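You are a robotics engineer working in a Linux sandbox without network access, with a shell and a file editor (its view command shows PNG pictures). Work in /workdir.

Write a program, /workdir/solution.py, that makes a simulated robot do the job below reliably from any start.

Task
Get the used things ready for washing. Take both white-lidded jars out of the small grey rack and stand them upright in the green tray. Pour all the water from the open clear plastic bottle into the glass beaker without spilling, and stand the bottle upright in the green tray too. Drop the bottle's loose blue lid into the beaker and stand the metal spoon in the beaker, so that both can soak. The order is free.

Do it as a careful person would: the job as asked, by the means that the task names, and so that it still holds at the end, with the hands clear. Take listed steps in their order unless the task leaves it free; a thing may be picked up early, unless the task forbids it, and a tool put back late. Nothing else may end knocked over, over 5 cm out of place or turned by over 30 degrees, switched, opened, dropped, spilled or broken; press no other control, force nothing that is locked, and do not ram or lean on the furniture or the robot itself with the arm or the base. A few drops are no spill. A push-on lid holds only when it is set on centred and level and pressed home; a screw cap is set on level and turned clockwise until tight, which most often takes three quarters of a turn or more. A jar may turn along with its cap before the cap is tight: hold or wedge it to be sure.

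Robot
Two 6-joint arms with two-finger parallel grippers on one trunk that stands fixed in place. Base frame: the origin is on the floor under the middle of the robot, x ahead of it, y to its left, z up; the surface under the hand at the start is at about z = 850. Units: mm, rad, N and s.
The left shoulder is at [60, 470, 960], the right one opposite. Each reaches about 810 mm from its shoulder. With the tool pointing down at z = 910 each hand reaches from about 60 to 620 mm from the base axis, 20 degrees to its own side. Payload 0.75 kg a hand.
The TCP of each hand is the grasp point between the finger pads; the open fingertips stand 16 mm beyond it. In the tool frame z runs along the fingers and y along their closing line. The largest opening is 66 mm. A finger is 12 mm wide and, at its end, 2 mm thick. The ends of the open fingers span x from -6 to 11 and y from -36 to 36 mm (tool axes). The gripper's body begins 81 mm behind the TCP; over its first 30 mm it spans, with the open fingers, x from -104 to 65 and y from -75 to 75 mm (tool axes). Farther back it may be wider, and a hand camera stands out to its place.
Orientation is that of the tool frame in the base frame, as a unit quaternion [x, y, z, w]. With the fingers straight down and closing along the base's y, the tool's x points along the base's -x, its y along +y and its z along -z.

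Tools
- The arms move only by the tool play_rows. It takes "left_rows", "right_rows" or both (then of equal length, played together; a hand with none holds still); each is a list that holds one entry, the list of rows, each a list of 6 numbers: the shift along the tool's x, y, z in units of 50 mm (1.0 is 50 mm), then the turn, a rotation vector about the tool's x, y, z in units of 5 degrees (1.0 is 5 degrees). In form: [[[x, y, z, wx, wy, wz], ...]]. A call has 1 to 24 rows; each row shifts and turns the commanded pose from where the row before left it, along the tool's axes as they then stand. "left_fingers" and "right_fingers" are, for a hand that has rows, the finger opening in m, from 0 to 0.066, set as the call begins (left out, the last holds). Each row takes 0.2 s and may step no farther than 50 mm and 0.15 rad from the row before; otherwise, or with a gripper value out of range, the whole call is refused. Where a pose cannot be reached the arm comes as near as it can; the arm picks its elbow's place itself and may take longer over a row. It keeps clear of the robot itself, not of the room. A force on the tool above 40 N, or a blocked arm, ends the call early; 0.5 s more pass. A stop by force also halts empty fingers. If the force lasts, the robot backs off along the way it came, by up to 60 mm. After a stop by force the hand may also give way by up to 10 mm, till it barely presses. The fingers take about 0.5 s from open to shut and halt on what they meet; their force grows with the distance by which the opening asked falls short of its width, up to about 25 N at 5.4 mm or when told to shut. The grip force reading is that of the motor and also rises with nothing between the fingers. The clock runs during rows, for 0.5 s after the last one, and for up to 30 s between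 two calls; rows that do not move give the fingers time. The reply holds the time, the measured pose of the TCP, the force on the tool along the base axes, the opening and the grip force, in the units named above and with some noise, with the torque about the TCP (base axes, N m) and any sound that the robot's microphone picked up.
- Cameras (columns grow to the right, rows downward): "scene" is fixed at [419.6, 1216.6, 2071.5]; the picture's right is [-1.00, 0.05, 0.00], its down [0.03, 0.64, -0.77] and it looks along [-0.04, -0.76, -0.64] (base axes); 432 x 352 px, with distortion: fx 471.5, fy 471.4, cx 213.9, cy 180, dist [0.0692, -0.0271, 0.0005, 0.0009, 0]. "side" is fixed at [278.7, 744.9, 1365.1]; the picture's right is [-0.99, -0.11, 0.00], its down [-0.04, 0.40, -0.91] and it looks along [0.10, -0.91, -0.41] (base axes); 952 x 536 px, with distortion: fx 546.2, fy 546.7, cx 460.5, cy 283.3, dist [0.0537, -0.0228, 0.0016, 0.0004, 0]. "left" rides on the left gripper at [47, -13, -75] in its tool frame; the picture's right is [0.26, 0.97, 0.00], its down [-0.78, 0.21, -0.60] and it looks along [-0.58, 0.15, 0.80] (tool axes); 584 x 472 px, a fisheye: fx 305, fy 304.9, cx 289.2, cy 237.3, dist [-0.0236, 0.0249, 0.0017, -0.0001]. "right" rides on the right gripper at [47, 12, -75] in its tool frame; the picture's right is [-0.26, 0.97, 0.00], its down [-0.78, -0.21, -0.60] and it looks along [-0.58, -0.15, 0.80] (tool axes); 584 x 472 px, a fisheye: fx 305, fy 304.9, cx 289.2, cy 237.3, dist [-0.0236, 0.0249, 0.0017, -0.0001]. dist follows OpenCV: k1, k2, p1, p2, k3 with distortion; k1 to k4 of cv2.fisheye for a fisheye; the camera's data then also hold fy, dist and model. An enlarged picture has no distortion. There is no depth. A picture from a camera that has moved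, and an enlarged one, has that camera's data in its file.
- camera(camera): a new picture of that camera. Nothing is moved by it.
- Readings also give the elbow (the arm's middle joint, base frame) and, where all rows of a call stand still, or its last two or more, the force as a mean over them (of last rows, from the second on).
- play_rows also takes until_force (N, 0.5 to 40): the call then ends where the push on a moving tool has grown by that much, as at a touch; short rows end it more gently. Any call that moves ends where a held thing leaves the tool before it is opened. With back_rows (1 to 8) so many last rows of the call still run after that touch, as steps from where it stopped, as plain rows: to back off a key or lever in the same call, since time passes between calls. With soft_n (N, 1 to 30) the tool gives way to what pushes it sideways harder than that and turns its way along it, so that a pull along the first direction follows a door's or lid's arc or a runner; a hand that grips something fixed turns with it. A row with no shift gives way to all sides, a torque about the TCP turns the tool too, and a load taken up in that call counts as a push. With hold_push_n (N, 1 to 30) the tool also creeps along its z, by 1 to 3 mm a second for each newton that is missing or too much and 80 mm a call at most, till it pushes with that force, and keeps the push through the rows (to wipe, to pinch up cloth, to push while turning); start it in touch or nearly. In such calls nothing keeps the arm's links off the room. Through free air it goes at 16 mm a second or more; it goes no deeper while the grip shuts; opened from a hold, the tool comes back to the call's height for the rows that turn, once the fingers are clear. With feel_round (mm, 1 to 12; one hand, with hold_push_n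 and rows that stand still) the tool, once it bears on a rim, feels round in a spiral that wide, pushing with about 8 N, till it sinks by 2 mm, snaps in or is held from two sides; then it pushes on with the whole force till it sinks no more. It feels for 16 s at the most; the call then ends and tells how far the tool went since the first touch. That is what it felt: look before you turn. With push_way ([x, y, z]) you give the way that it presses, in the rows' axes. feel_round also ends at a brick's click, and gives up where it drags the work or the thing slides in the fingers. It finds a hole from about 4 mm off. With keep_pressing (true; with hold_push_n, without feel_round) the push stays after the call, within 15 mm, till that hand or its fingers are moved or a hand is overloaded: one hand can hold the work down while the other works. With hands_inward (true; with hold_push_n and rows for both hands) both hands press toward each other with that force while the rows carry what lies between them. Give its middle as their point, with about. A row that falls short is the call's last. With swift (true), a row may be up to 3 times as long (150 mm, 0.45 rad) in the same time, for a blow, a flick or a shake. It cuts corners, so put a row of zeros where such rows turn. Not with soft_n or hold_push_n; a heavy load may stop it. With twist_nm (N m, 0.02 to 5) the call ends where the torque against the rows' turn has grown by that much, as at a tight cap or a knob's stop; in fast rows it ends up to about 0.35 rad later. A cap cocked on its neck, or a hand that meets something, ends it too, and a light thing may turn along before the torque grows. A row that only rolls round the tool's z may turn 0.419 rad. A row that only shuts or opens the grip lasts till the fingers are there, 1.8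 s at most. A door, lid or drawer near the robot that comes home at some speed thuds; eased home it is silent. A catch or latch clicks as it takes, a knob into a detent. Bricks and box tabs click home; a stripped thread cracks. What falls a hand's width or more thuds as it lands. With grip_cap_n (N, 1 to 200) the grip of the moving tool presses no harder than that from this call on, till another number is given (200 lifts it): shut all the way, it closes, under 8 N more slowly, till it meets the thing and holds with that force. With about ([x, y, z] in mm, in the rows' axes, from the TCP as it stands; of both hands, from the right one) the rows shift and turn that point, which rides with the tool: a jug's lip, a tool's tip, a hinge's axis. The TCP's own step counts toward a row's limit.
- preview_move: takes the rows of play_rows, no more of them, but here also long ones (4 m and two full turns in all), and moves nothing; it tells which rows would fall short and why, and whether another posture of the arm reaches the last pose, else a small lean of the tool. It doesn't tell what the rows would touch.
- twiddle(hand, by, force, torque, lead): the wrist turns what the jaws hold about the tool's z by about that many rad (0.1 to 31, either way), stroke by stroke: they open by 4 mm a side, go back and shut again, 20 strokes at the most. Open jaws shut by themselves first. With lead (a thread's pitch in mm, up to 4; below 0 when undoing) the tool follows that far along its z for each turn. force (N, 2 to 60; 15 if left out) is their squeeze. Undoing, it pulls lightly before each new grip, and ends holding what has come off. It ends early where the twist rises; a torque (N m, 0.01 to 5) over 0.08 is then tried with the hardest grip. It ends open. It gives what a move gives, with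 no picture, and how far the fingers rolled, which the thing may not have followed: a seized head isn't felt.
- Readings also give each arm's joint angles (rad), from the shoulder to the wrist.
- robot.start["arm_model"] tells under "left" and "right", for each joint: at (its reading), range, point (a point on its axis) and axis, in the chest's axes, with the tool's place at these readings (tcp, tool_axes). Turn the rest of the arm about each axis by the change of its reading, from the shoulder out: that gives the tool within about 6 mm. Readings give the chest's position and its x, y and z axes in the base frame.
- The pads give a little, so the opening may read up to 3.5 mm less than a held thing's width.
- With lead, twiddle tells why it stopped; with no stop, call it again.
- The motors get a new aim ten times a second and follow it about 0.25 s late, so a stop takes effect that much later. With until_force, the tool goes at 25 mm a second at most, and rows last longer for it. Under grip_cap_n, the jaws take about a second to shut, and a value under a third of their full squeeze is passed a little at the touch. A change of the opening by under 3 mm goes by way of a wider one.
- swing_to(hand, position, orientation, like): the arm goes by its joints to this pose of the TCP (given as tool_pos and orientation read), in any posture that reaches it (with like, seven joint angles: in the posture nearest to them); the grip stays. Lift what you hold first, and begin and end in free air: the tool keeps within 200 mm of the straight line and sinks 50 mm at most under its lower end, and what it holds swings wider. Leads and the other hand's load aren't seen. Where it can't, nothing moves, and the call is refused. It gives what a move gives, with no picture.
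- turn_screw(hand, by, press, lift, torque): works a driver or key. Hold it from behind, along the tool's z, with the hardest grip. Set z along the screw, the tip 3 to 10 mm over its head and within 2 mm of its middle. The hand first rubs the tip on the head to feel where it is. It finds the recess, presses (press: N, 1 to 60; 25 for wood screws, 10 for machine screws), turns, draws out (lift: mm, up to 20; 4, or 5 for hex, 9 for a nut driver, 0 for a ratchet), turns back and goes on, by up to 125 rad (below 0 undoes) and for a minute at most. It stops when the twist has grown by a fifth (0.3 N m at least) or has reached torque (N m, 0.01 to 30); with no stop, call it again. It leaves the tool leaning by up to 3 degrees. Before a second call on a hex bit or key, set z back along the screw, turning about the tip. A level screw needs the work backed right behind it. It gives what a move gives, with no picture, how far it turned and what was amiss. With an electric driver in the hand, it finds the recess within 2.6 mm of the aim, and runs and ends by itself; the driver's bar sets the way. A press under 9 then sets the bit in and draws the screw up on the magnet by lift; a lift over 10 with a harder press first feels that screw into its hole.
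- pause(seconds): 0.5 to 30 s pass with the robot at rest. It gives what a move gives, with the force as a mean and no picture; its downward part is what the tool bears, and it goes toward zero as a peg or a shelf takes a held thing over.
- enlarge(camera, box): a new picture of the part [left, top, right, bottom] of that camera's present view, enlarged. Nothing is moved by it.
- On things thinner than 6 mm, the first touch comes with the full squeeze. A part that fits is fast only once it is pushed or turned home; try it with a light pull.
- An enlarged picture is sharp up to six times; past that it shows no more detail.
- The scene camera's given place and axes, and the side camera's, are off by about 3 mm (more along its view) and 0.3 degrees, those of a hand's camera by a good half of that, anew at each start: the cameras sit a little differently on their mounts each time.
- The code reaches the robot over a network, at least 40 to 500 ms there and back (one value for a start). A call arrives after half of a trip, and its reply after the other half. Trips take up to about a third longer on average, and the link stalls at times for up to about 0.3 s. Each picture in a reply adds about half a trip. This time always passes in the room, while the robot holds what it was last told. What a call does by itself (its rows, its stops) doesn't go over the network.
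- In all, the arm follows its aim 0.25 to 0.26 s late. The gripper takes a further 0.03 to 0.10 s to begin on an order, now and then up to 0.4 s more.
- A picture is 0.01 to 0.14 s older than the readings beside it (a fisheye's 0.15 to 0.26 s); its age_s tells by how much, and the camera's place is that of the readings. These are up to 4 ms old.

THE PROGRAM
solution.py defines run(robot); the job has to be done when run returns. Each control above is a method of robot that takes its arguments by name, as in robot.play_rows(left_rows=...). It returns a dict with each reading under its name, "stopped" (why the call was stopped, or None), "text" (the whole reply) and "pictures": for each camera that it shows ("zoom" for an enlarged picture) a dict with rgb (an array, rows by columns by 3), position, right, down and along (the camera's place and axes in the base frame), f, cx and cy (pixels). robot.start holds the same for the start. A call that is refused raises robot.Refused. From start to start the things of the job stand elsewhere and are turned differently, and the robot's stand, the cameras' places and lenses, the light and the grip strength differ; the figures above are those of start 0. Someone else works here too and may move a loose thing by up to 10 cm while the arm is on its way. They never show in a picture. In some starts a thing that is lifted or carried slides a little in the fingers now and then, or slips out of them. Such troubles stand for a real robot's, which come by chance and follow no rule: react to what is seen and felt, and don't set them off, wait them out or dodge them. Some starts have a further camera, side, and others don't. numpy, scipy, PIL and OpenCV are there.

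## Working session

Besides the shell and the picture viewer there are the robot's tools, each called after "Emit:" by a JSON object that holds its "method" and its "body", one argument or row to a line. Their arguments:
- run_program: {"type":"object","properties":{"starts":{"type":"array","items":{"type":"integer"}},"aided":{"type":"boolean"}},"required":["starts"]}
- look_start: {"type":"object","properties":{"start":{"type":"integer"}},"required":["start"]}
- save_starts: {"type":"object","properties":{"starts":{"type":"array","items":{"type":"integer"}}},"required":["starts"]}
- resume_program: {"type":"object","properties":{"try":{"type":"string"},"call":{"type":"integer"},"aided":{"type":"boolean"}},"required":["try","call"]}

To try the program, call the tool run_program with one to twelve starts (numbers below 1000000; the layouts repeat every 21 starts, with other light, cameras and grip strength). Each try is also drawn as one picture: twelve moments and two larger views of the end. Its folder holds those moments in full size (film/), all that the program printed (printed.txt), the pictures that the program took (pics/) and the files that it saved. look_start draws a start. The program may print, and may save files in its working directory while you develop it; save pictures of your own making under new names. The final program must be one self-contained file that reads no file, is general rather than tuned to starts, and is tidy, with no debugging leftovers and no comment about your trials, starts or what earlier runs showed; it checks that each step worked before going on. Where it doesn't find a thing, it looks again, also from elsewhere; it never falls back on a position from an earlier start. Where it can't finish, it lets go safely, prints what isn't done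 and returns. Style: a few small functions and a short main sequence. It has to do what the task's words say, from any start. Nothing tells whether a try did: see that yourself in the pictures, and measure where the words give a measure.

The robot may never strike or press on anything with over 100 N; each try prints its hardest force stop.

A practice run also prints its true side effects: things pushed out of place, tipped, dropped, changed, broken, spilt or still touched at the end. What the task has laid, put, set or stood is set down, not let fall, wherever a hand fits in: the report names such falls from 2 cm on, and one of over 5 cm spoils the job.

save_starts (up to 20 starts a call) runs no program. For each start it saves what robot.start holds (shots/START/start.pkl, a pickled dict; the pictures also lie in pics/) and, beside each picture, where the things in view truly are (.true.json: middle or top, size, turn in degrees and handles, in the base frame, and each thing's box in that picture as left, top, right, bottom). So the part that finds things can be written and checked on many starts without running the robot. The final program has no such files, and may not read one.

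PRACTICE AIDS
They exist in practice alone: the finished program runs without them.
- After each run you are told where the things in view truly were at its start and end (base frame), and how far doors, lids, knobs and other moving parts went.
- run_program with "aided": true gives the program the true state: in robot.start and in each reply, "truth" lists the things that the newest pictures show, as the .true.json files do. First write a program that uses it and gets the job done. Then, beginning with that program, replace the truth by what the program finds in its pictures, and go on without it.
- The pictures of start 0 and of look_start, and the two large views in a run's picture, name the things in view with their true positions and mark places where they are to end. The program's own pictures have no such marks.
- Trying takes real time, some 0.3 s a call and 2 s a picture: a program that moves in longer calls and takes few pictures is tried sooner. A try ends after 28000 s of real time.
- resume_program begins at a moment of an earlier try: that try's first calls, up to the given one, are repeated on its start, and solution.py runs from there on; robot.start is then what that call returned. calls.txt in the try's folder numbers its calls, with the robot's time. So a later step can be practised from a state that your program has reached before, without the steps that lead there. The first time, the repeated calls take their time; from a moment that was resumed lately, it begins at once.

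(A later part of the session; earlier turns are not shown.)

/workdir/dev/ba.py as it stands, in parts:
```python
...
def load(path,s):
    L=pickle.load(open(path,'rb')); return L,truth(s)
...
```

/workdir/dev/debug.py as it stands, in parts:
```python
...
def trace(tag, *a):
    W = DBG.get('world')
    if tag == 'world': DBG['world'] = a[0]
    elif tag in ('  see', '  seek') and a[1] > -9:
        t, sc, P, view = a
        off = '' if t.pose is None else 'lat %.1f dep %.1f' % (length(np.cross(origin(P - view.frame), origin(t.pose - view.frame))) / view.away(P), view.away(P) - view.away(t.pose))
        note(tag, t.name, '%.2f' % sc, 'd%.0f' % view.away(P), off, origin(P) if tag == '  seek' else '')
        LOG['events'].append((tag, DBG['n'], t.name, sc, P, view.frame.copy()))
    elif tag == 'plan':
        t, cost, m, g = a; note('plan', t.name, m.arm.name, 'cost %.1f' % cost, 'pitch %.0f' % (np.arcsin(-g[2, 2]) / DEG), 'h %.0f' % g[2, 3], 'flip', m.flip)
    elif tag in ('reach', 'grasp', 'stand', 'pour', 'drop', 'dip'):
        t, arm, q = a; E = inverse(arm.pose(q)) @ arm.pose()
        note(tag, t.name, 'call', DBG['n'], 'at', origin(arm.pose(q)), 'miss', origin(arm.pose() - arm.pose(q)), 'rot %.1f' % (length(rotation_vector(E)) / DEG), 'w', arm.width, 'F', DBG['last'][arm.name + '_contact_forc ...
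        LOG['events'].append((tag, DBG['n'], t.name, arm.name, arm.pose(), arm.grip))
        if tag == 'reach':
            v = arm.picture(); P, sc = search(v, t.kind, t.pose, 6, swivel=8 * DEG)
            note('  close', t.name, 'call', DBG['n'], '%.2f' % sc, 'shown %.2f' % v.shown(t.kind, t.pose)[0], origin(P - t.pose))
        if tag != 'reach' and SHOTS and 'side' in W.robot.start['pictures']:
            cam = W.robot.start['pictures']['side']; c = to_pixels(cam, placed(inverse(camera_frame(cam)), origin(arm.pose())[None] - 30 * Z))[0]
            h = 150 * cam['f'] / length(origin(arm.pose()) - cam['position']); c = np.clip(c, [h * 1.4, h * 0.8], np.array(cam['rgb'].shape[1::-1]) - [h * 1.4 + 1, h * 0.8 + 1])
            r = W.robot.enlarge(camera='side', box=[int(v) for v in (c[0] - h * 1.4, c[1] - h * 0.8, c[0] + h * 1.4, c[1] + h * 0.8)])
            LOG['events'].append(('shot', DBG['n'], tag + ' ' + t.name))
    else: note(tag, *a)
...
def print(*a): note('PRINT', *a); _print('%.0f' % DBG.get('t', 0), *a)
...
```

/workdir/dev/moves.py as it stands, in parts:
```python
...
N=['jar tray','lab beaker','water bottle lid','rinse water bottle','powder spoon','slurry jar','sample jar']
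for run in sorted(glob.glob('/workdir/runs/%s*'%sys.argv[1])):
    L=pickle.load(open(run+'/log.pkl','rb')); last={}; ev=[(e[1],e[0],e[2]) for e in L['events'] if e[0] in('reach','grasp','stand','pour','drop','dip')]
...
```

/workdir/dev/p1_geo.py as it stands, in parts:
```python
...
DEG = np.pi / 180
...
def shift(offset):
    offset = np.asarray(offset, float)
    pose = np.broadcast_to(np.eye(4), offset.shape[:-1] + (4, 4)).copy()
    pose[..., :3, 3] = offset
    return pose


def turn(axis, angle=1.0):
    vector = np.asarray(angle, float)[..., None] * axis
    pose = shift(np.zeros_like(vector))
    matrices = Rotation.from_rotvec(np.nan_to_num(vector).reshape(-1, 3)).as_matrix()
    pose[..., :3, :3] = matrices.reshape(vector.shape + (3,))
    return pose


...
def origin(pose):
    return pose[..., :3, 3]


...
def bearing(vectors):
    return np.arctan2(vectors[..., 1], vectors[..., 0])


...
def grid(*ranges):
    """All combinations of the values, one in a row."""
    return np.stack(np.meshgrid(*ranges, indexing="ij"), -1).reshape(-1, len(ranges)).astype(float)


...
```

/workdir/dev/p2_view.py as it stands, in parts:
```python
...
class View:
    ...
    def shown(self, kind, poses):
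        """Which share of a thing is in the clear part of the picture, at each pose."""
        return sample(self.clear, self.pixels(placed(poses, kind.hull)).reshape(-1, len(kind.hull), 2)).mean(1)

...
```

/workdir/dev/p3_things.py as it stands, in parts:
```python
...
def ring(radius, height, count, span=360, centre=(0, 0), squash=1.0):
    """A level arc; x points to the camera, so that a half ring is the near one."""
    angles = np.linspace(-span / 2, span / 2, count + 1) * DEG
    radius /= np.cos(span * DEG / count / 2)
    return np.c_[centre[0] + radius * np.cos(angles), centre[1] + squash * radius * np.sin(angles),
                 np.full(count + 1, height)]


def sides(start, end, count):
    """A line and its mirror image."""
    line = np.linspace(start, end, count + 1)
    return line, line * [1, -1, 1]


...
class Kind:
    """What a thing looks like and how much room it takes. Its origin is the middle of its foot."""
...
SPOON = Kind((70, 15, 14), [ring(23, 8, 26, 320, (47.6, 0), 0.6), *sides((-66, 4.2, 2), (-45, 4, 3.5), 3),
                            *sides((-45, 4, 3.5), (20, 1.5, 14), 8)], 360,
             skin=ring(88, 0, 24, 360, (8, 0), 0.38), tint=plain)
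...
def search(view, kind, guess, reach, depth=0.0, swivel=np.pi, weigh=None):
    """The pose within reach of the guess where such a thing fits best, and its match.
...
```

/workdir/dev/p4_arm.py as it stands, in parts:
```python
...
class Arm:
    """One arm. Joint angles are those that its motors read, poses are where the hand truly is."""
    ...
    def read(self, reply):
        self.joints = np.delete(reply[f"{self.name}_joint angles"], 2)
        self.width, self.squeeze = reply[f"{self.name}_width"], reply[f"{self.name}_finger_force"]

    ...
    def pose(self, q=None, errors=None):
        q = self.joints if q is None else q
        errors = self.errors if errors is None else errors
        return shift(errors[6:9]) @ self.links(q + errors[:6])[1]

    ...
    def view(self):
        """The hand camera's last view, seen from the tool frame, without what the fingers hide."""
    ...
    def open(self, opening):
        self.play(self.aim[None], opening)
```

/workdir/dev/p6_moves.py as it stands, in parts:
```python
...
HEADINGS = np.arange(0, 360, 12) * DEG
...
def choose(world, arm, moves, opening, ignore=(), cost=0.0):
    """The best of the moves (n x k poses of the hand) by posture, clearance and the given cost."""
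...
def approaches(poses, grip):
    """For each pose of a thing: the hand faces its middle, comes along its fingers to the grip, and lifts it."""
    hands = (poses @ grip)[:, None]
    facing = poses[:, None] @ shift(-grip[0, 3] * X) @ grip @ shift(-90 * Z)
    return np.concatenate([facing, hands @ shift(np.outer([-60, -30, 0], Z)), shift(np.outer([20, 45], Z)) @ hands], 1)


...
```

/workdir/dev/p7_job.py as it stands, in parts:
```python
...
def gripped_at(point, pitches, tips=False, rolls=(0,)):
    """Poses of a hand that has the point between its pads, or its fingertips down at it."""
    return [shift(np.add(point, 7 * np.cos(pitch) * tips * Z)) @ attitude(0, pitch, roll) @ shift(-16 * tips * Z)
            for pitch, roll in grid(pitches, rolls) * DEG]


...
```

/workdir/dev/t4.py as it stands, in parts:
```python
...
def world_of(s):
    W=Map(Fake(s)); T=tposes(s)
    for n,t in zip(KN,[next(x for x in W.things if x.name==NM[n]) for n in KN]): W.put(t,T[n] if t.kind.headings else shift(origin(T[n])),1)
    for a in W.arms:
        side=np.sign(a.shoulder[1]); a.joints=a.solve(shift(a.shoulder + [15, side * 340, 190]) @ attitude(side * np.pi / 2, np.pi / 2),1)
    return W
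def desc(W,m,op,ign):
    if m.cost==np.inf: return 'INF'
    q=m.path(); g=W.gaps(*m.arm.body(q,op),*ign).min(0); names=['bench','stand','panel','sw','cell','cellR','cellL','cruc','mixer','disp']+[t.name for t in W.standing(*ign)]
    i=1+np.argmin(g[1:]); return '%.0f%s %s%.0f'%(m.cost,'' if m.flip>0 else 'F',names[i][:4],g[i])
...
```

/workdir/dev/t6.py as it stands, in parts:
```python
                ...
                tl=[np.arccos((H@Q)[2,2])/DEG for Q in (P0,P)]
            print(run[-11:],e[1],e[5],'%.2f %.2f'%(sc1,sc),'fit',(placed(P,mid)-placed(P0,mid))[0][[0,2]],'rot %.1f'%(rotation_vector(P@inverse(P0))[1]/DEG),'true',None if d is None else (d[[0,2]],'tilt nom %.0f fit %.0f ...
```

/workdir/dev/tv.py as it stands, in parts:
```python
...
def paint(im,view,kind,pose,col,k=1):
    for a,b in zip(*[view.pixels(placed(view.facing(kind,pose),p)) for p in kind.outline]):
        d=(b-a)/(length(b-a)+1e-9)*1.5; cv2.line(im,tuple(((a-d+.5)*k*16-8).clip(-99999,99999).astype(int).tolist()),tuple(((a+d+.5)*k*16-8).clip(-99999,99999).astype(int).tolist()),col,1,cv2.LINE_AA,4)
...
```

View /workdir/runs/012_start35/film.png

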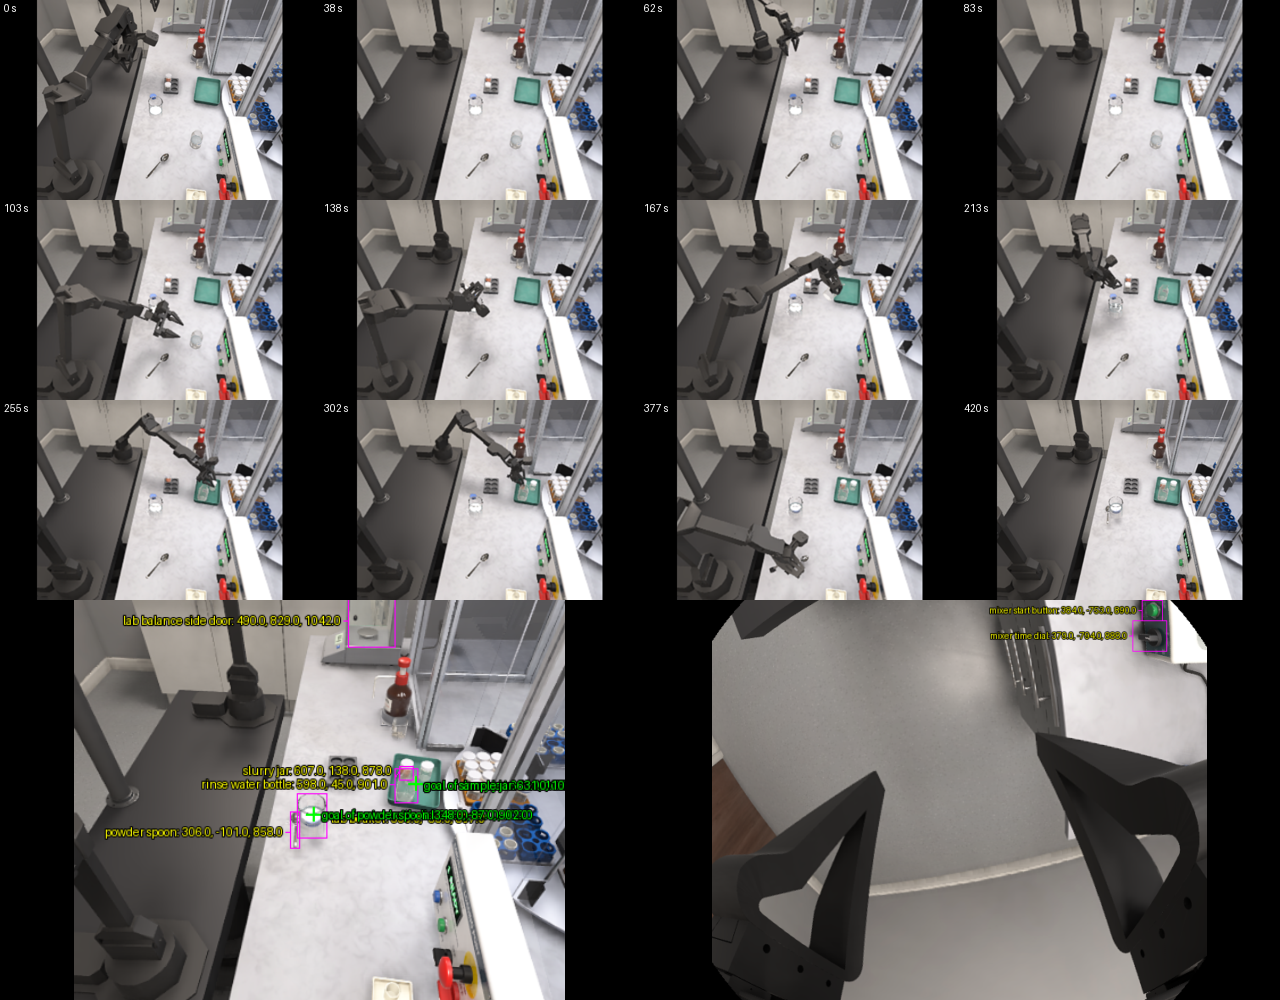

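```bash
cd /workdir/dev && cat > t9.py <<'E'
# spoon grips: feasibility over random places and headings
import t4; from t4 import *
import tv
rng=np.random.default_rng(int(sys.argv[1]))
def plan_dip2(world, arm, grip, tip=18):
    heading, lean = grid(HEADINGS, np.array([-10, 0, 10]) * DEG).T
    spoons = world.beaker.pose @ shift((45+tip) * Z) @ turn(Z, heading) @ turn(Y, np.pi / 2 + lean) @ shift([-25, 0, -7])
    down = spoons[:, None] @ shift(np.outer([-110, -55, 0], X)) @ grip
    moves = np.concatenate([down, down[:, -1:] @ shift(np.outer([-35, -70], Z))], 1)
    return choose(world, arm, moves, 24, [world.spoon], 3 * np.abs(lean))
P=(45,56,67,78,90); XS=(-10,-20,-30)
W=world_of(5); a=W.arms[1]
for x in XS:
    print('dip',x,[[desc(W,plan_dip2(W,a,g),24,[W.spoon]) for g in gripped_at((x,0,-2),P,True,[r])] for r in (0,180)])
for s in range(int(sys.argv[1]),21,2):
    W=world_of(s); a=W.arms[1]
    for t in (W.bottle,*W.jars,W.lid): t.pose=None
    for k in range(2):
        if k: W.spoon.pose=shift([*rng.uniform(-40,60,2),0])@W.spoon.pose@turn(Z,rng.uniform(-3,3))
        skews = np.array([0, -12, 12]) * DEG
        poses=W.spoon.pose @ shift(-20 * X) @ turn(Z, skews) @ shift(20 * X)
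        print(s,origin(W.spoon.pose)[:2].round(),'%4.0f'%(bearing(W.spoon.pose[:3,0])/DEG),*[' '.join('%4.1f'%min(choose(W,a,approaches(poses,g),36,[W.spoon],12*np.abs(skews)).cost for a in W.arms) for g in gripped_at((-20,0,-2),P,True,[r]))+' |' for r in (0,180)])
E
(python3 t9.py 0 > a.txt & python3 t9.py 1 > b.txt; wait); cat a.txt; tail -n +4 b.txt; for r in ../runs/012*; do grep -h "close" $r/trace.txt | sed -e 's/  */ /g' -e 's/.*close//' -e 's/call [0-9]* //' -e 's/shown//' -e 's/\[.*//' | tr '\n' '|'; echo; done
```

```text
dip -10 [['3 beak11', '4 beak11', '6 beak5', 'INF', 'INF'], ['3 beak14', '4 beak11', '6 beak5', 'INF', 'INF']]
dip -20 [['1 beak19', '2 beak16', '3 beak15', '4 beak9', '8 beak2'], ['1 beak18', '2 beak18', '3 beak15', '5 beak9', '8 beak2']]
dip -30 [['1 beak27', '1 beak25', '1 beak21', '2 beak19', '4 beak11'], ['1 beak26', '1 beak24', '1 beak21', '2 beak18', '4 beak11']]
0 [ 295. -204.]  -78  8.3  5.4  5.4  5.3  5.3 |  7.6  4.7  4.8  4.9  5.0 |
0 [ 319. -217.]  124  5.4  5.3  5.2  5.1  5.0 |  4.7  4.7  4.8  4.9  5.1 |
2 [ 347. -215.]   75  5.7  5.3  5.0  4.9  4.9 |  5.1  5.1  5.1  5.2  5.4 |
2 [ 309. -174.] -143  inf  8.7  8.4  7.5  7.0 |  inf  5.9  4.7  4.8  4.9 |
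4 [ 301. -184.]  -62  inf 15.8 12.4  6.9  5.4 |  inf  inf 12.5  6.2  5.0 |
4 [ 322. -151.]  -47  inf  inf  inf  inf 11.5 |  inf  inf  inf  inf  9.9 |
6 [ 338. -234.]   43 10.7  9.1  5.4  4.9  4.9 |  inf 10.1  8.0  8.3  9.1 |
6 [ 392. -192.] -128  inf  inf  8.9  7.6  7.2 |  inf  inf  5.3  4.8  4.9 |
8 [ 355. -237.] -131  inf  8.8  8.7  8.4  7.5 |  inf  5.4  4.7  4.8  4.9 |
8 [ 401. -274.]  -52  6.1  5.3  5.2  5.1  5.0 |  9.2  8.2  4.9  5.0  5.1 |
10 [ 294. -275.]   75  8.9  6.0  5.2  5.0  4.9 |  8.2  5.7  5.1  5.2  5.4 |
10 [ 272. -229.]   89  8.0  5.5  5.1  5.0  4.9 |  7.4  5.1  5.0  5.2  5.3 |
12 [ 329. -413.]  -36 11.1  6.5  5.4  5.0  4.9 |  inf  inf  5.7  5.1  5.2 |
12 [ 319. -411.]  162  9.4  6.2  5.9  5.5  5.4 |  inf  9.1  5.1  4.7  4.9 |
14 [ 381. -378.]   53  6.1  5.4  5.0  4.9  4.9 |  5.4  5.0  5.0  5.1  5.3 |
14 [ 353. -351.]  104  5.4  5.3  5.2  5.1  5.0 |  4.6  4.7  4.8  4.9  5.1 |
16 [ 343. -297.]   49  9.6  6.9  5.3  4.9  4.9 |  9.9  8.1  5.5  5.3  6.0 |
16 [ 365. -299.] -140 10.1  9.0  8.8  8.5  7.6 |  9.2  4.8  4.7  4.7  4.9 |
18 [ 358. -268.]  115  5.4  5.3  5.2  5.1  5.0 |  5.3  4.7  4.8  4.9  5.1 |
18 [ 416. -239.]  167  inf  inf  7.6  5.3  5.3 |  inf  inf  inf  9.7  4.9 |
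20 [ 435. -227.]  -96  inf  inf  7.8  5.3  5.2 |  inf  inf  7.2  4.8  4.9 |
20 [ 464. -228.]  139  inf  inf 10.9  5.2  5.1 |  inf  inf  inf 10.9  5.0 |
1 [ 384. -237.]  124  5.3  5.3  5.2  5.1  5.1 |  5.7  4.7  4.8  4.9  5.1 |
1 [ 395. -182.]    2  5.6  5.3  5.1  5.0  4.9 |  inf  6.7  5.1  5.2  5.3 |
3 [ 342. -347.] -172  inf  9.9  7.6  7.2  6.5 | 12.1  5.5  4.6  4.7  4.8 |
3 [ 397. -356.]  162  inf  inf 10.0  5.4  5.3 |  inf  inf  inf  8.6  4.9 |
5 [ 399. -274.]   14  6.9  6.3  5.2  4.9  4.8 |  inf  7.3  5.4  5.5  6.2 |
5 [ 442. -273.]   31  9.3  8.6  5.1  4.8  4.8 |  8.7  8.6  7.8  8.1  8.9 |
7 [ 405. -346.]   84  5.4  5.2  5.1  5.0  4.9 |  4.7  4.8  4.8  5.0  5.1 |
7 [ 368. -311.]   97  5.4  5.3  5.1  5.0  5.0 |  4.7  4.7  4.8  5.0  5.1 |
9 [ 358. -301.]    7 11.1  6.2  5.2  4.9  4.9 |  inf  inf  5.8  5.3  5.5 |
9 [ 351. -262.]  -61  5.4  5.4  5.3  5.2  5.1 |  4.7  4.8  4.8  4.9  5.0 |
11 [ 419. -456.] -172  inf  inf 11.8  9.1  8.6 |  inf  inf  inf 12.6  4.8 |
11 [ 424. -483.]  155  inf  inf  inf  6.9  5.5 |  inf  inf  inf  inf  5.5 |
13 [ 308. -261.]   87  5.6  5.3  5.1  5.0  4.9 |  5.0  4.9  5.0  5.1  5.3 |
13 [ 288. -275.]  173  5.4  5.4  5.4  5.3  5.3 |  4.5  4.6  4.7  4.8  4.9 |
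15 [ 344. -127.]  148  5.3  5.3  5.2  5.2  5.1 |  4.7  4.7  4.8  4.9  5.0 |
15 [ 332. -118.]  -47  6.6  5.0  5.2  5.2  5.1 | 12.6  7.6  5.4  4.9  5.1 |
17 [ 433. -332.]  138 13.1  7.3  5.3  5.2  5.2 |  inf  inf  6.1  4.8  4.9 |
17 [ 489. -300.]  152  inf  inf  9.8  5.3  5.2 |  inf  inf  inf 11.4  4.9 |
19 [ 331. -155.]  121  5.4  5.3  5.2  5.1  5.0 |  4.7  4.8  4.9  5.0  5.2 |
19 [ 319. -179.]  -77  9.5  8.8  5.4  5.3  5.3 |  9.6  8.1  4.8  4.9  5.0 |
 bottle 0.37  0.92 | first jar 0.49  1.00 | second jar 0.62  1.00 | lid 0.82  1.00 | spoon 0.50  0.62 |
 bottle 0.39  0.96 | first jar 0.48  1.00 | second jar 0.51  1.00 | lid 0.80  1.00 | spoon 0.62  1.00 | spoon 0.42  0.88 |
 bottle 0.40  1.00 | first jar 0.35  1.00 | second jar 0.55  1.00 | lid 0.89  1.00 | spoon 0.73  1.00 |
 bottle 0.32  0.96 | first jar 0.63  1.00 | second jar 0.67  1.00 | lid 0.93  1.00 | spoon 0.43  0.88 |
 bottle 0.42  1.00 | bottle 0.47  0.96 | first jar 0.63  1.00 | second jar 0.73  1.00 | lid 0.89  1.00 | spoon 0.41  1.00 | spoon 0.38  1.00 |
 bottle 0.36  0.96 | first jar 0.51  1.00 | second jar 0.56  1.00 | lid 0.90  1.00 | spoon 0.06  0.88 |
 bottle 0.28  0.96 | first jar 0.53  1.00 | second jar 0.64  1.00 | lid 0.70  1.00 | spoon 0.70  0.96 |
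 bottle 0.40  0.96 | first jar 0.52  1.00 | second jar 0.51  1.00 | lid 0.55  1.00 | spoon 0.10  0.71 |
 bottle 0.39  1.00 | first jar 0.66  1.00 | second jar 0.65  1.00 | lid 0.77  1.00 | spoon 0.50  1.00 |
 bottle 0.45  1.00 | first jar 0.62  1.00 | second jar 0.56  1.00 | lid 0.85  1.00 | spoon 0.13  0.62 |
 bottle 0.46  0.96 | first jar 0.56  1.00 | second jar 0.55  1.00 | lid 0.78  1.00 | spoon 0.10  0.72 |
 bottle 0.38  0.96 | first jar 0.54  1.00 | second jar 0.71  1.00 | second jar 0.60  1.00 | second jar 0.66  1.00 | lid 0.68  1.00 | spoon 0.02  0.92 |
```

```bash
cd /workdir/dev && cat > st.py <<'E'
# st.py RUN arm from to: readings and truth per call
import sys,pickle,numpy as np
np.set_printoptions(precision=2,suppress=True,linewidth=200)
L=pickle.load(open(f'/workdir/runs/{sys.argv[1]}/log.pkl','rb')); a=sys.argv[2]
N=['jar tray','lab beaker','water bottle lid','rinse water bottle','powder spoon','slurry jar','sample jar']; last={}
for i,(n,k,r) in enumerate(L['calls']):
    ch=[]
    for t in r.get('truth') or []:
        c=t.get('centre',t.get('top')); v=(tuple(c),t.get('tilt'))
        if t['name'] in N and c[0]<720 and last.get(t['name'])!=v: last[t['name']]=v; ch.append((t['name'][:9],*v))
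    if int(sys.argv[3])<=i+1<=int(sys.argv[4]) and 't' in r:
        print(i+1,n,len(k.get(a+'_rows',[[]])[0]),r['t'],r[a+'_tool_pos'],'F',r[a+'_contact_force'],'w',r[a+'_width'],np.delete(r[a+'_joint angles'],2),ch,(r['stopped'] or '')[:30])
E
python3 st.py 012_start32 right 108 134; grep errors ../runs/012_start32/trace.txt | sed -n '1p;2p;4p;8p;12p;16p;20p'
```

```text
108 play_rows 22 245.9 [505.6, -330.2, 1012.6] F [-15.7, -2.1, -5.4] w 32.6 [ 0.23  0.08  1.72  0.23  0.88 -0.59] [('jar tray', (553.0, -159.0, 854.0), None), ('sample ja', (507.0, -331.0, 992.0), 5), ('jar tray', (553.0, -159.0, 864.0), 0)] 
109 pause 0 247.3 [505.9, -330.2, 1013.0] F [-14.2, -1.9, -4.4] w 32.6 [ 0.23  0.08  1.72  0.23  0.88 -0.59] [('jar tray', (553.0, -159.0, 854.0), None), ('sample ja', (507.0, -331.0, 993.0), 5), ('jar tray', (553.0, -159.0, 864.0), 0)] 
111 play_rows 19 253.2 [597.8, -100.1, 942.3] F [-13.3, -10.3, -0.6] w 32.6 [ 0.64  0.89  0.61 -0.11  1.22  0.15] [('jar tray', (553.0, -159.0, 854.0), None), ('sample ja', (598.0, -103.0, 920.0), 0), ('jar tray', (553.0, -159.0, 864.0), 0)] 
112 pause 0 254.6 [597.8, -100.0, 941.8] F [-13.7, -10.8, -0.7] w 32.6 [ 0.64  0.89  0.61 -0.11  1.22  0.15] [('jar tray', (553.0, -159.0, 854.0), None), ('jar tray', (553.0, -159.0, 864.0), 0)] 
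118 play_rows 8 260.2 [596.4, -100.3, 943.0] F [-26.7, -18.8, -5.8] w 32.6 [ 0.64  0.87  0.64 -0.11  1.2   0.16] [('jar tray', (553.0, -159.0, 854.0), None), ('sample ja', (596.0, -103.0, 921.0), 0), ('jar tray', (553.0, -159.0, 864.0), 0)] stopped in row 4 (right hand):
119 play_rows 0 261.3 [596.5, -100.5, 944.2] F [-26.6, -18.9, -5.9] w 32.6 [ 0.64  0.87  0.64 -0.11  1.2   0.16] [('jar tray', (553.0, -159.0, 854.0), None), ('sample ja', (596.0, -103.0, 922.0), 0), ('jar tray', (553.0, -159.0, 864.0), 0)] 
120 play_rows 10 264.3 [589.0, -107.1, 1069.0] F [30.5, 22.3, 11.3] w 32.6 [ 0.63  0.68  0.65 -0.11  1.19  0.16] [('jar tray', (553.0, -159.0, 854.0), None), ('sample ja', (592.0, -106.0, 1047.0), 11), ('jar tray', (553.0, -159.0, 864.0), 0)] 
121 play_rows 13 268.0 [509.7, -327.3, 1021.6] F [18.6, 5.0, 3.8] w 32.6 [ 0.23  0.07  1.71  0.25  0.87 -0.6 ] [('jar tray', (553.0, -159.0, 854.0), None), ('sample ja', (511.0, -327.0, 1001.0), 7), ('jar tray', (553.0, -159.0, 864.0), 0)] 
122 pause 0 269.4 [509.3, -328.4, 1021.1] F [16.0, 3.9, 1.5] w 32.6 [ 0.23  0.07  1.71  0.25  0.86 -0.6 ] [('jar tray', (553.0, -159.0, 854.0), None), ('sample ja', (511.0, -328.0, 1001.0), 7), ('jar tray', (553.0, -159.0, 864.0), 0)] 
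124 play_rows 19 275.2 [596.9, -98.6, 959.7] F [1.4, 0.6, 5.7] w 32.6 [ 0.64  0.85  0.63 -0.1   1.2   0.15] [('jar tray', (553.0, -159.0, 854.0), None), ('sample ja', (597.0, -101.0, 938.0), 2), ('jar tray', (553.0, -159.0, 864.0), 0)] 
125 pause 0 276.8 [596.9, -98.4, 959.1] F [-0.9, -0.3, 3.6] w 32.6 [ 0.64  0.86  0.63 -0.1   1.2   0.15] [('jar tray', (553.0, -159.0, 854.0), None), ('sample ja', (597.0, -101.0, 937.0), 2), ('jar tray', (553.0, -159.0, 864.0), 0)] 
131 play_rows 9 283.5 [596.0, -100.2, 906.4] F [5.7, 5.7, 6.0] w 32.6 [ 0.64  0.87  0.76 -0.12  1.07  0.17] [('jar tray', (553.0, -159.0, 854.0), None), ('sample ja', (596.0, -103.0, 884.0), 0), ('jar tray', (553.0, -159.0, 864.0), 0)] 
133 play_rows 1 285.3 [596.1, -100.1, 903.9] F [-19.6, -13.1, -2.6] w 32.6 [ 0.64  0.87  0.77 -0.12  1.07  0.18] [('jar tray', (553.0, -159.0, 854.0), None), ('jar tray', (553.0, -159.0, 864.0), 0)] 
134 play_rows 1 286.7 [596.2, -100.2, 903.9] F [-4.9, -3.0, 1.4] w 50.6 [ 0.64  0.87  0.77 -0.12  1.07  0.18] [('jar tray', (553.0, -159.0, 854.0), None), ('sample ja', (596.0, -103.0, 878.0), 0), ('jar tray', (553.0, -159.0, 864.0), 0)] 
 55.5   errors [-0.2  0.1  0.1  0.5  0.9  4. ] [ 1.5 19.6 -0.3  0.1  0.4  2.3]
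 62.8   errors [-0.2  0.2  0.1  1.1  0.4  3.8] [-1.4 12.5 -0.4 -1.2 -0.6  1.8]
 93.1   errors [-0.2  0.2  0.1  1.   0.5  3.9] [-1.3 14.8 -0.5 -0.9 -2.2  0.7]
148.8   errors [-0.1  0.3  0.1  0.9  0.5  4.2] [-1.4 14.4 -0.3 -1.  -1.6  0. ]
204.3   errors [-0.1  0.3  0.2  0.9  0.4  4.2] [-1.  13.8  0.   0.2 -2.  -0.6]
254.6   errors [-0.   0.3  0.2  1.   0.4  4.3] [-0.7 13.4  0.2  0.2 -2.3 -0.8]
298.3   errors [0.  0.3 0.2 1.  0.4 4.3] [-0.5 13.2  0.3  0.4 -2.2 -0.8]
```

```bash
cd /workdir/dev && cat look1.py | head -30; cat shots.py | head -30; python3 look1.py 012_start32 114 127
```

```text
# look1.py RUN CALL... : hand pictures with the fitted outlines (red) and the map's (cyan)
import sys,pickle,cv2,numpy as np
from tv import *
KK={'tray':TRAY,'rack':RACK,'beaker':BEAKER,'lid':LID,'bottle':BOTTLE,'spoon':SPOON,'first jar':JAR,'second jar':JAR}
L=pickle.load(open(f'/workdir/runs/{sys.argv[1]}/log.pkl','rb')); ims=[]; k=1.5
for n in map(int,sys.argv[2:]):
    cam=list(L['calls'][n-1][2]['pictures'].values())[0]; v=View(cam,layers(cam['rgb']))
    im=cv2.resize(np.ascontiguousarray(cam['rgb'][...,::-1]),None,fx=k,fy=k,interpolation=cv2.INTER_CUBIC)
    last={e[2]:e for e in L['events'] if e[0] in('  see','  seek') and e[1]==n}
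    for e in last.values(): v.frame=e[5]; paint(im,v,KK[e[2]],e[4],(0,0,255),k)
    im=np.ascontiguousarray(im[::-1,::-1]); cv2.putText(im,'%d '%n+' '.join('%s %.2f'%(e[2][:4],e[3]) for e in last.values()),(3,14),0,0.5,(0,255,255),1); ims.append(im)
if len(ims)>1 and len(ims)%2: ims.append(ims[0]*0)
cv2.imwrite('out.png',np.vstack([np.hstack(ims[i:i+2]) for i in range(0,len(ims),2)]))
# shots.py RUN [names...] : contact sheet of the side-camera shots of a debug run
import sys,pickle,cv2,numpy as np
L=pickle.load(open(f'/workdir/runs/{sys.argv[1]}/log.pkl','rb'))
ims=[]
for e in L['events']:
    if e[0]=='shot' and (len(sys.argv)<3 or any(a in e[2] for a in sys.argv[2:])):
        im=L['calls'][e[1]-1][2]['pictures']['zoom']['rgb'][...,::-1]
        h,w=im.shape[:2]; im=cv2.resize(im[:,int(w*.2):int(w*.8)],(400,376),interpolation=cv2.INTER_AREA).copy()
        cv2.putText(im,f'{e[1]} {e[2]}',(4,16),0,0.55,(0,0,255),2); ims.append(im)
while len(ims)%4: ims.append(ims[0]*0)
cv2.imwrite('out.png',np.vstack([np.hstack(ims[i:i+4]) for i in range(0,len(ims),4)]))
```

```bash
cd /workdir/dev && python3 - <<'E'
import pickle,glob,numpy as np
R=[]
for run in sorted(glob.glob('/workdir/runs/01[12]*')):
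    L=pickle.load(open(run+'/log.pkl','rb'))
    for n,k,r in L['calls']:
        if n=='play_rows':
            a='left' if 'left_rows' in k else 'right'; q=np.delete(r[a+'_joint angles'],2)
            R.append((q[2],abs(q[4]),np.linalg.norm(r[a+'_contact_force'])))
R=np.array(R)
for c,bins in ((0,(0.5,0.65,0.75,0.85,1,1.2,1.5,2,2.4,3.2)),(1,(0,0.2,0.3,0.5,1,2.3))):
  for lo,hi in zip(bins,bins[1:]):
    s=R[(R[:,c]>=lo)&(R[:,c]<hi),2]
    if len(s): print(c,lo,hi,len(s),np.percentile(s,[50,90,99,100]).round())
E
```

```text
0 0.5 0.65 6 [15. 29. 33. 33.]
0 0.65 0.75 15 [26. 34. 39. 39.]
0 0.75 0.85 53 [11. 32. 34. 34.]
0 0.85 1 149 [15. 27. 31. 32.]
0 1 1.2 372 [11. 23. 26. 27.]
0 1.2 1.5 685 [16. 21. 24. 28.]
0 1.5 2 766 [11. 17. 20. 22.]
0 2 2.4 306 [11. 14. 16. 18.]
0 2.4 3.2 88 [10. 15. 21. 22.]
1 0 0.2 7 [ 9. 16. 17. 18.]
1 0.2 0.3 5 [14. 18. 18. 18.]
1 0.3 0.5 127 [13. 23. 31. 36.]
1 0.5 1 922 [11. 21. 28. 33.]
1 1 2.3 1379 [12. 21. 28. 39.]
```

```bash
cd /workdir/dev && cat > t10.py <<'E'
# close look at the spoon before shutting
from tv import *
import re
class R: pass
K=Kind(SPOON.size,[ring(23, 8, 26, 320, (47.6, 0), 0.6), *sides((-66, 4.2, 2), (-45, 4, 3.5), 3),*sides((-45, 4, 3.5), (20, 1.5, 14), 8)],360)
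ims=[]
for run in sorted(glob.glob('/workdir/runs/%s*'%sys.argv[1])):
    L=pickle.load(open(run+'/log.pkl','rb')); R.start=L['start']
    for i,e in enumerate(L['events']):
        if e[0]=='reach' and e[2]=='spoon':
            look=[x for x in L['events'][:i] if x[0]=='look'][-1]; P0=look[4]['spoon']
            cam=list(L['calls'][e[1]+1][2]['pictures'].values())[0]
            arm=Arm(R,e[3]); arm.read(L['calls'][e[1]][2]); arm.camera=cam; v=arm.view(); v.frame=e[4]@arm.mount
            P,sc=search(v,K,P0,6,swivel=8*DEG); s2=search(v,SPOON,P0,6,swivel=8*DEG)[1]
            print(run[-11:],'%.2f %.2f'%(sc,s2),'shown %.2f'%v.shown(K,P0)[0],np.array([search(v,K,P0@shift([d,0,0]),6,swivel=8*DEG)[1] for d in (-90,-60,-30,30,60,90)])*100)
            im=cam['rgb'].copy(); paint(im,v,K,P,(255,0,0)); cv2.putText(im,run[-7:],(10,40),0,1.2,(255,255,0),2); ims.append(cv2.resize(im,None,fx=.6,fy=.6))
while len(ims)%4: ims.append(ims[0]*0)
cv2.imwrite('out.png',np.vstack([np.hstack(ims[i:i+4]) for i in range(0,len(ims),4)])[...,::-1])
E
python3 t10.py 012
```

```text
012_start29 0.52 0.52 shown 0.62 [12.8 21.9 39.6 35.4 21.7  4.3]
012_start30 0.66 0.64 shown 1.00 [19.9 27.1 31.  24.2 14.9 10.8]
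012_start30 0.41 0.40 shown 1.00 [14.6 27.1 41.2 23.2 14.1  8.5]
012_start31 0.73 0.73 shown 1.00 [22.2 38.4 41.4 23.1 16.8 11.9]
012_start32 0.60 0.48 shown 1.00 [22.3 24.6 32.1 18.7 14.1 19.7]
012_start33 0.69 0.41 shown 1.00 [19.1 28.8 36.2 24.7 18.3 15.7]
012_start33 0.63 0.37 shown 1.00 [19.8 34.9 37.7 22.5 14.8 18. ]
012_start34 0.75 0.05 shown 0.92 [19.9 21.1 28.5 33.4 24.7 12.4]
012_start35 0.67 0.67 shown 0.98 [24.2 24.9 36.  23.7 12.5 11.6]
012_start36 0.66 0.07 shown 0.71 [13.1 17.  43.6 28.6 16.1  9. ]
012_start37 0.66 0.56 shown 1.00 [22.6 25.7 35.  25.4 16.9  7.8]
012_start38 0.46 0.15 shown 0.62 [19.4 16.6 40.5 30.6 17.5  3.5]
012_start39 0.69 0.06 shown 0.67 [19.6 21.2 34.3 32.3 20.9  8.7]
012_start40 0.75 0.00 shown 0.92 [26.7 21.5 40.1 36.6 20.1 11.2]
```

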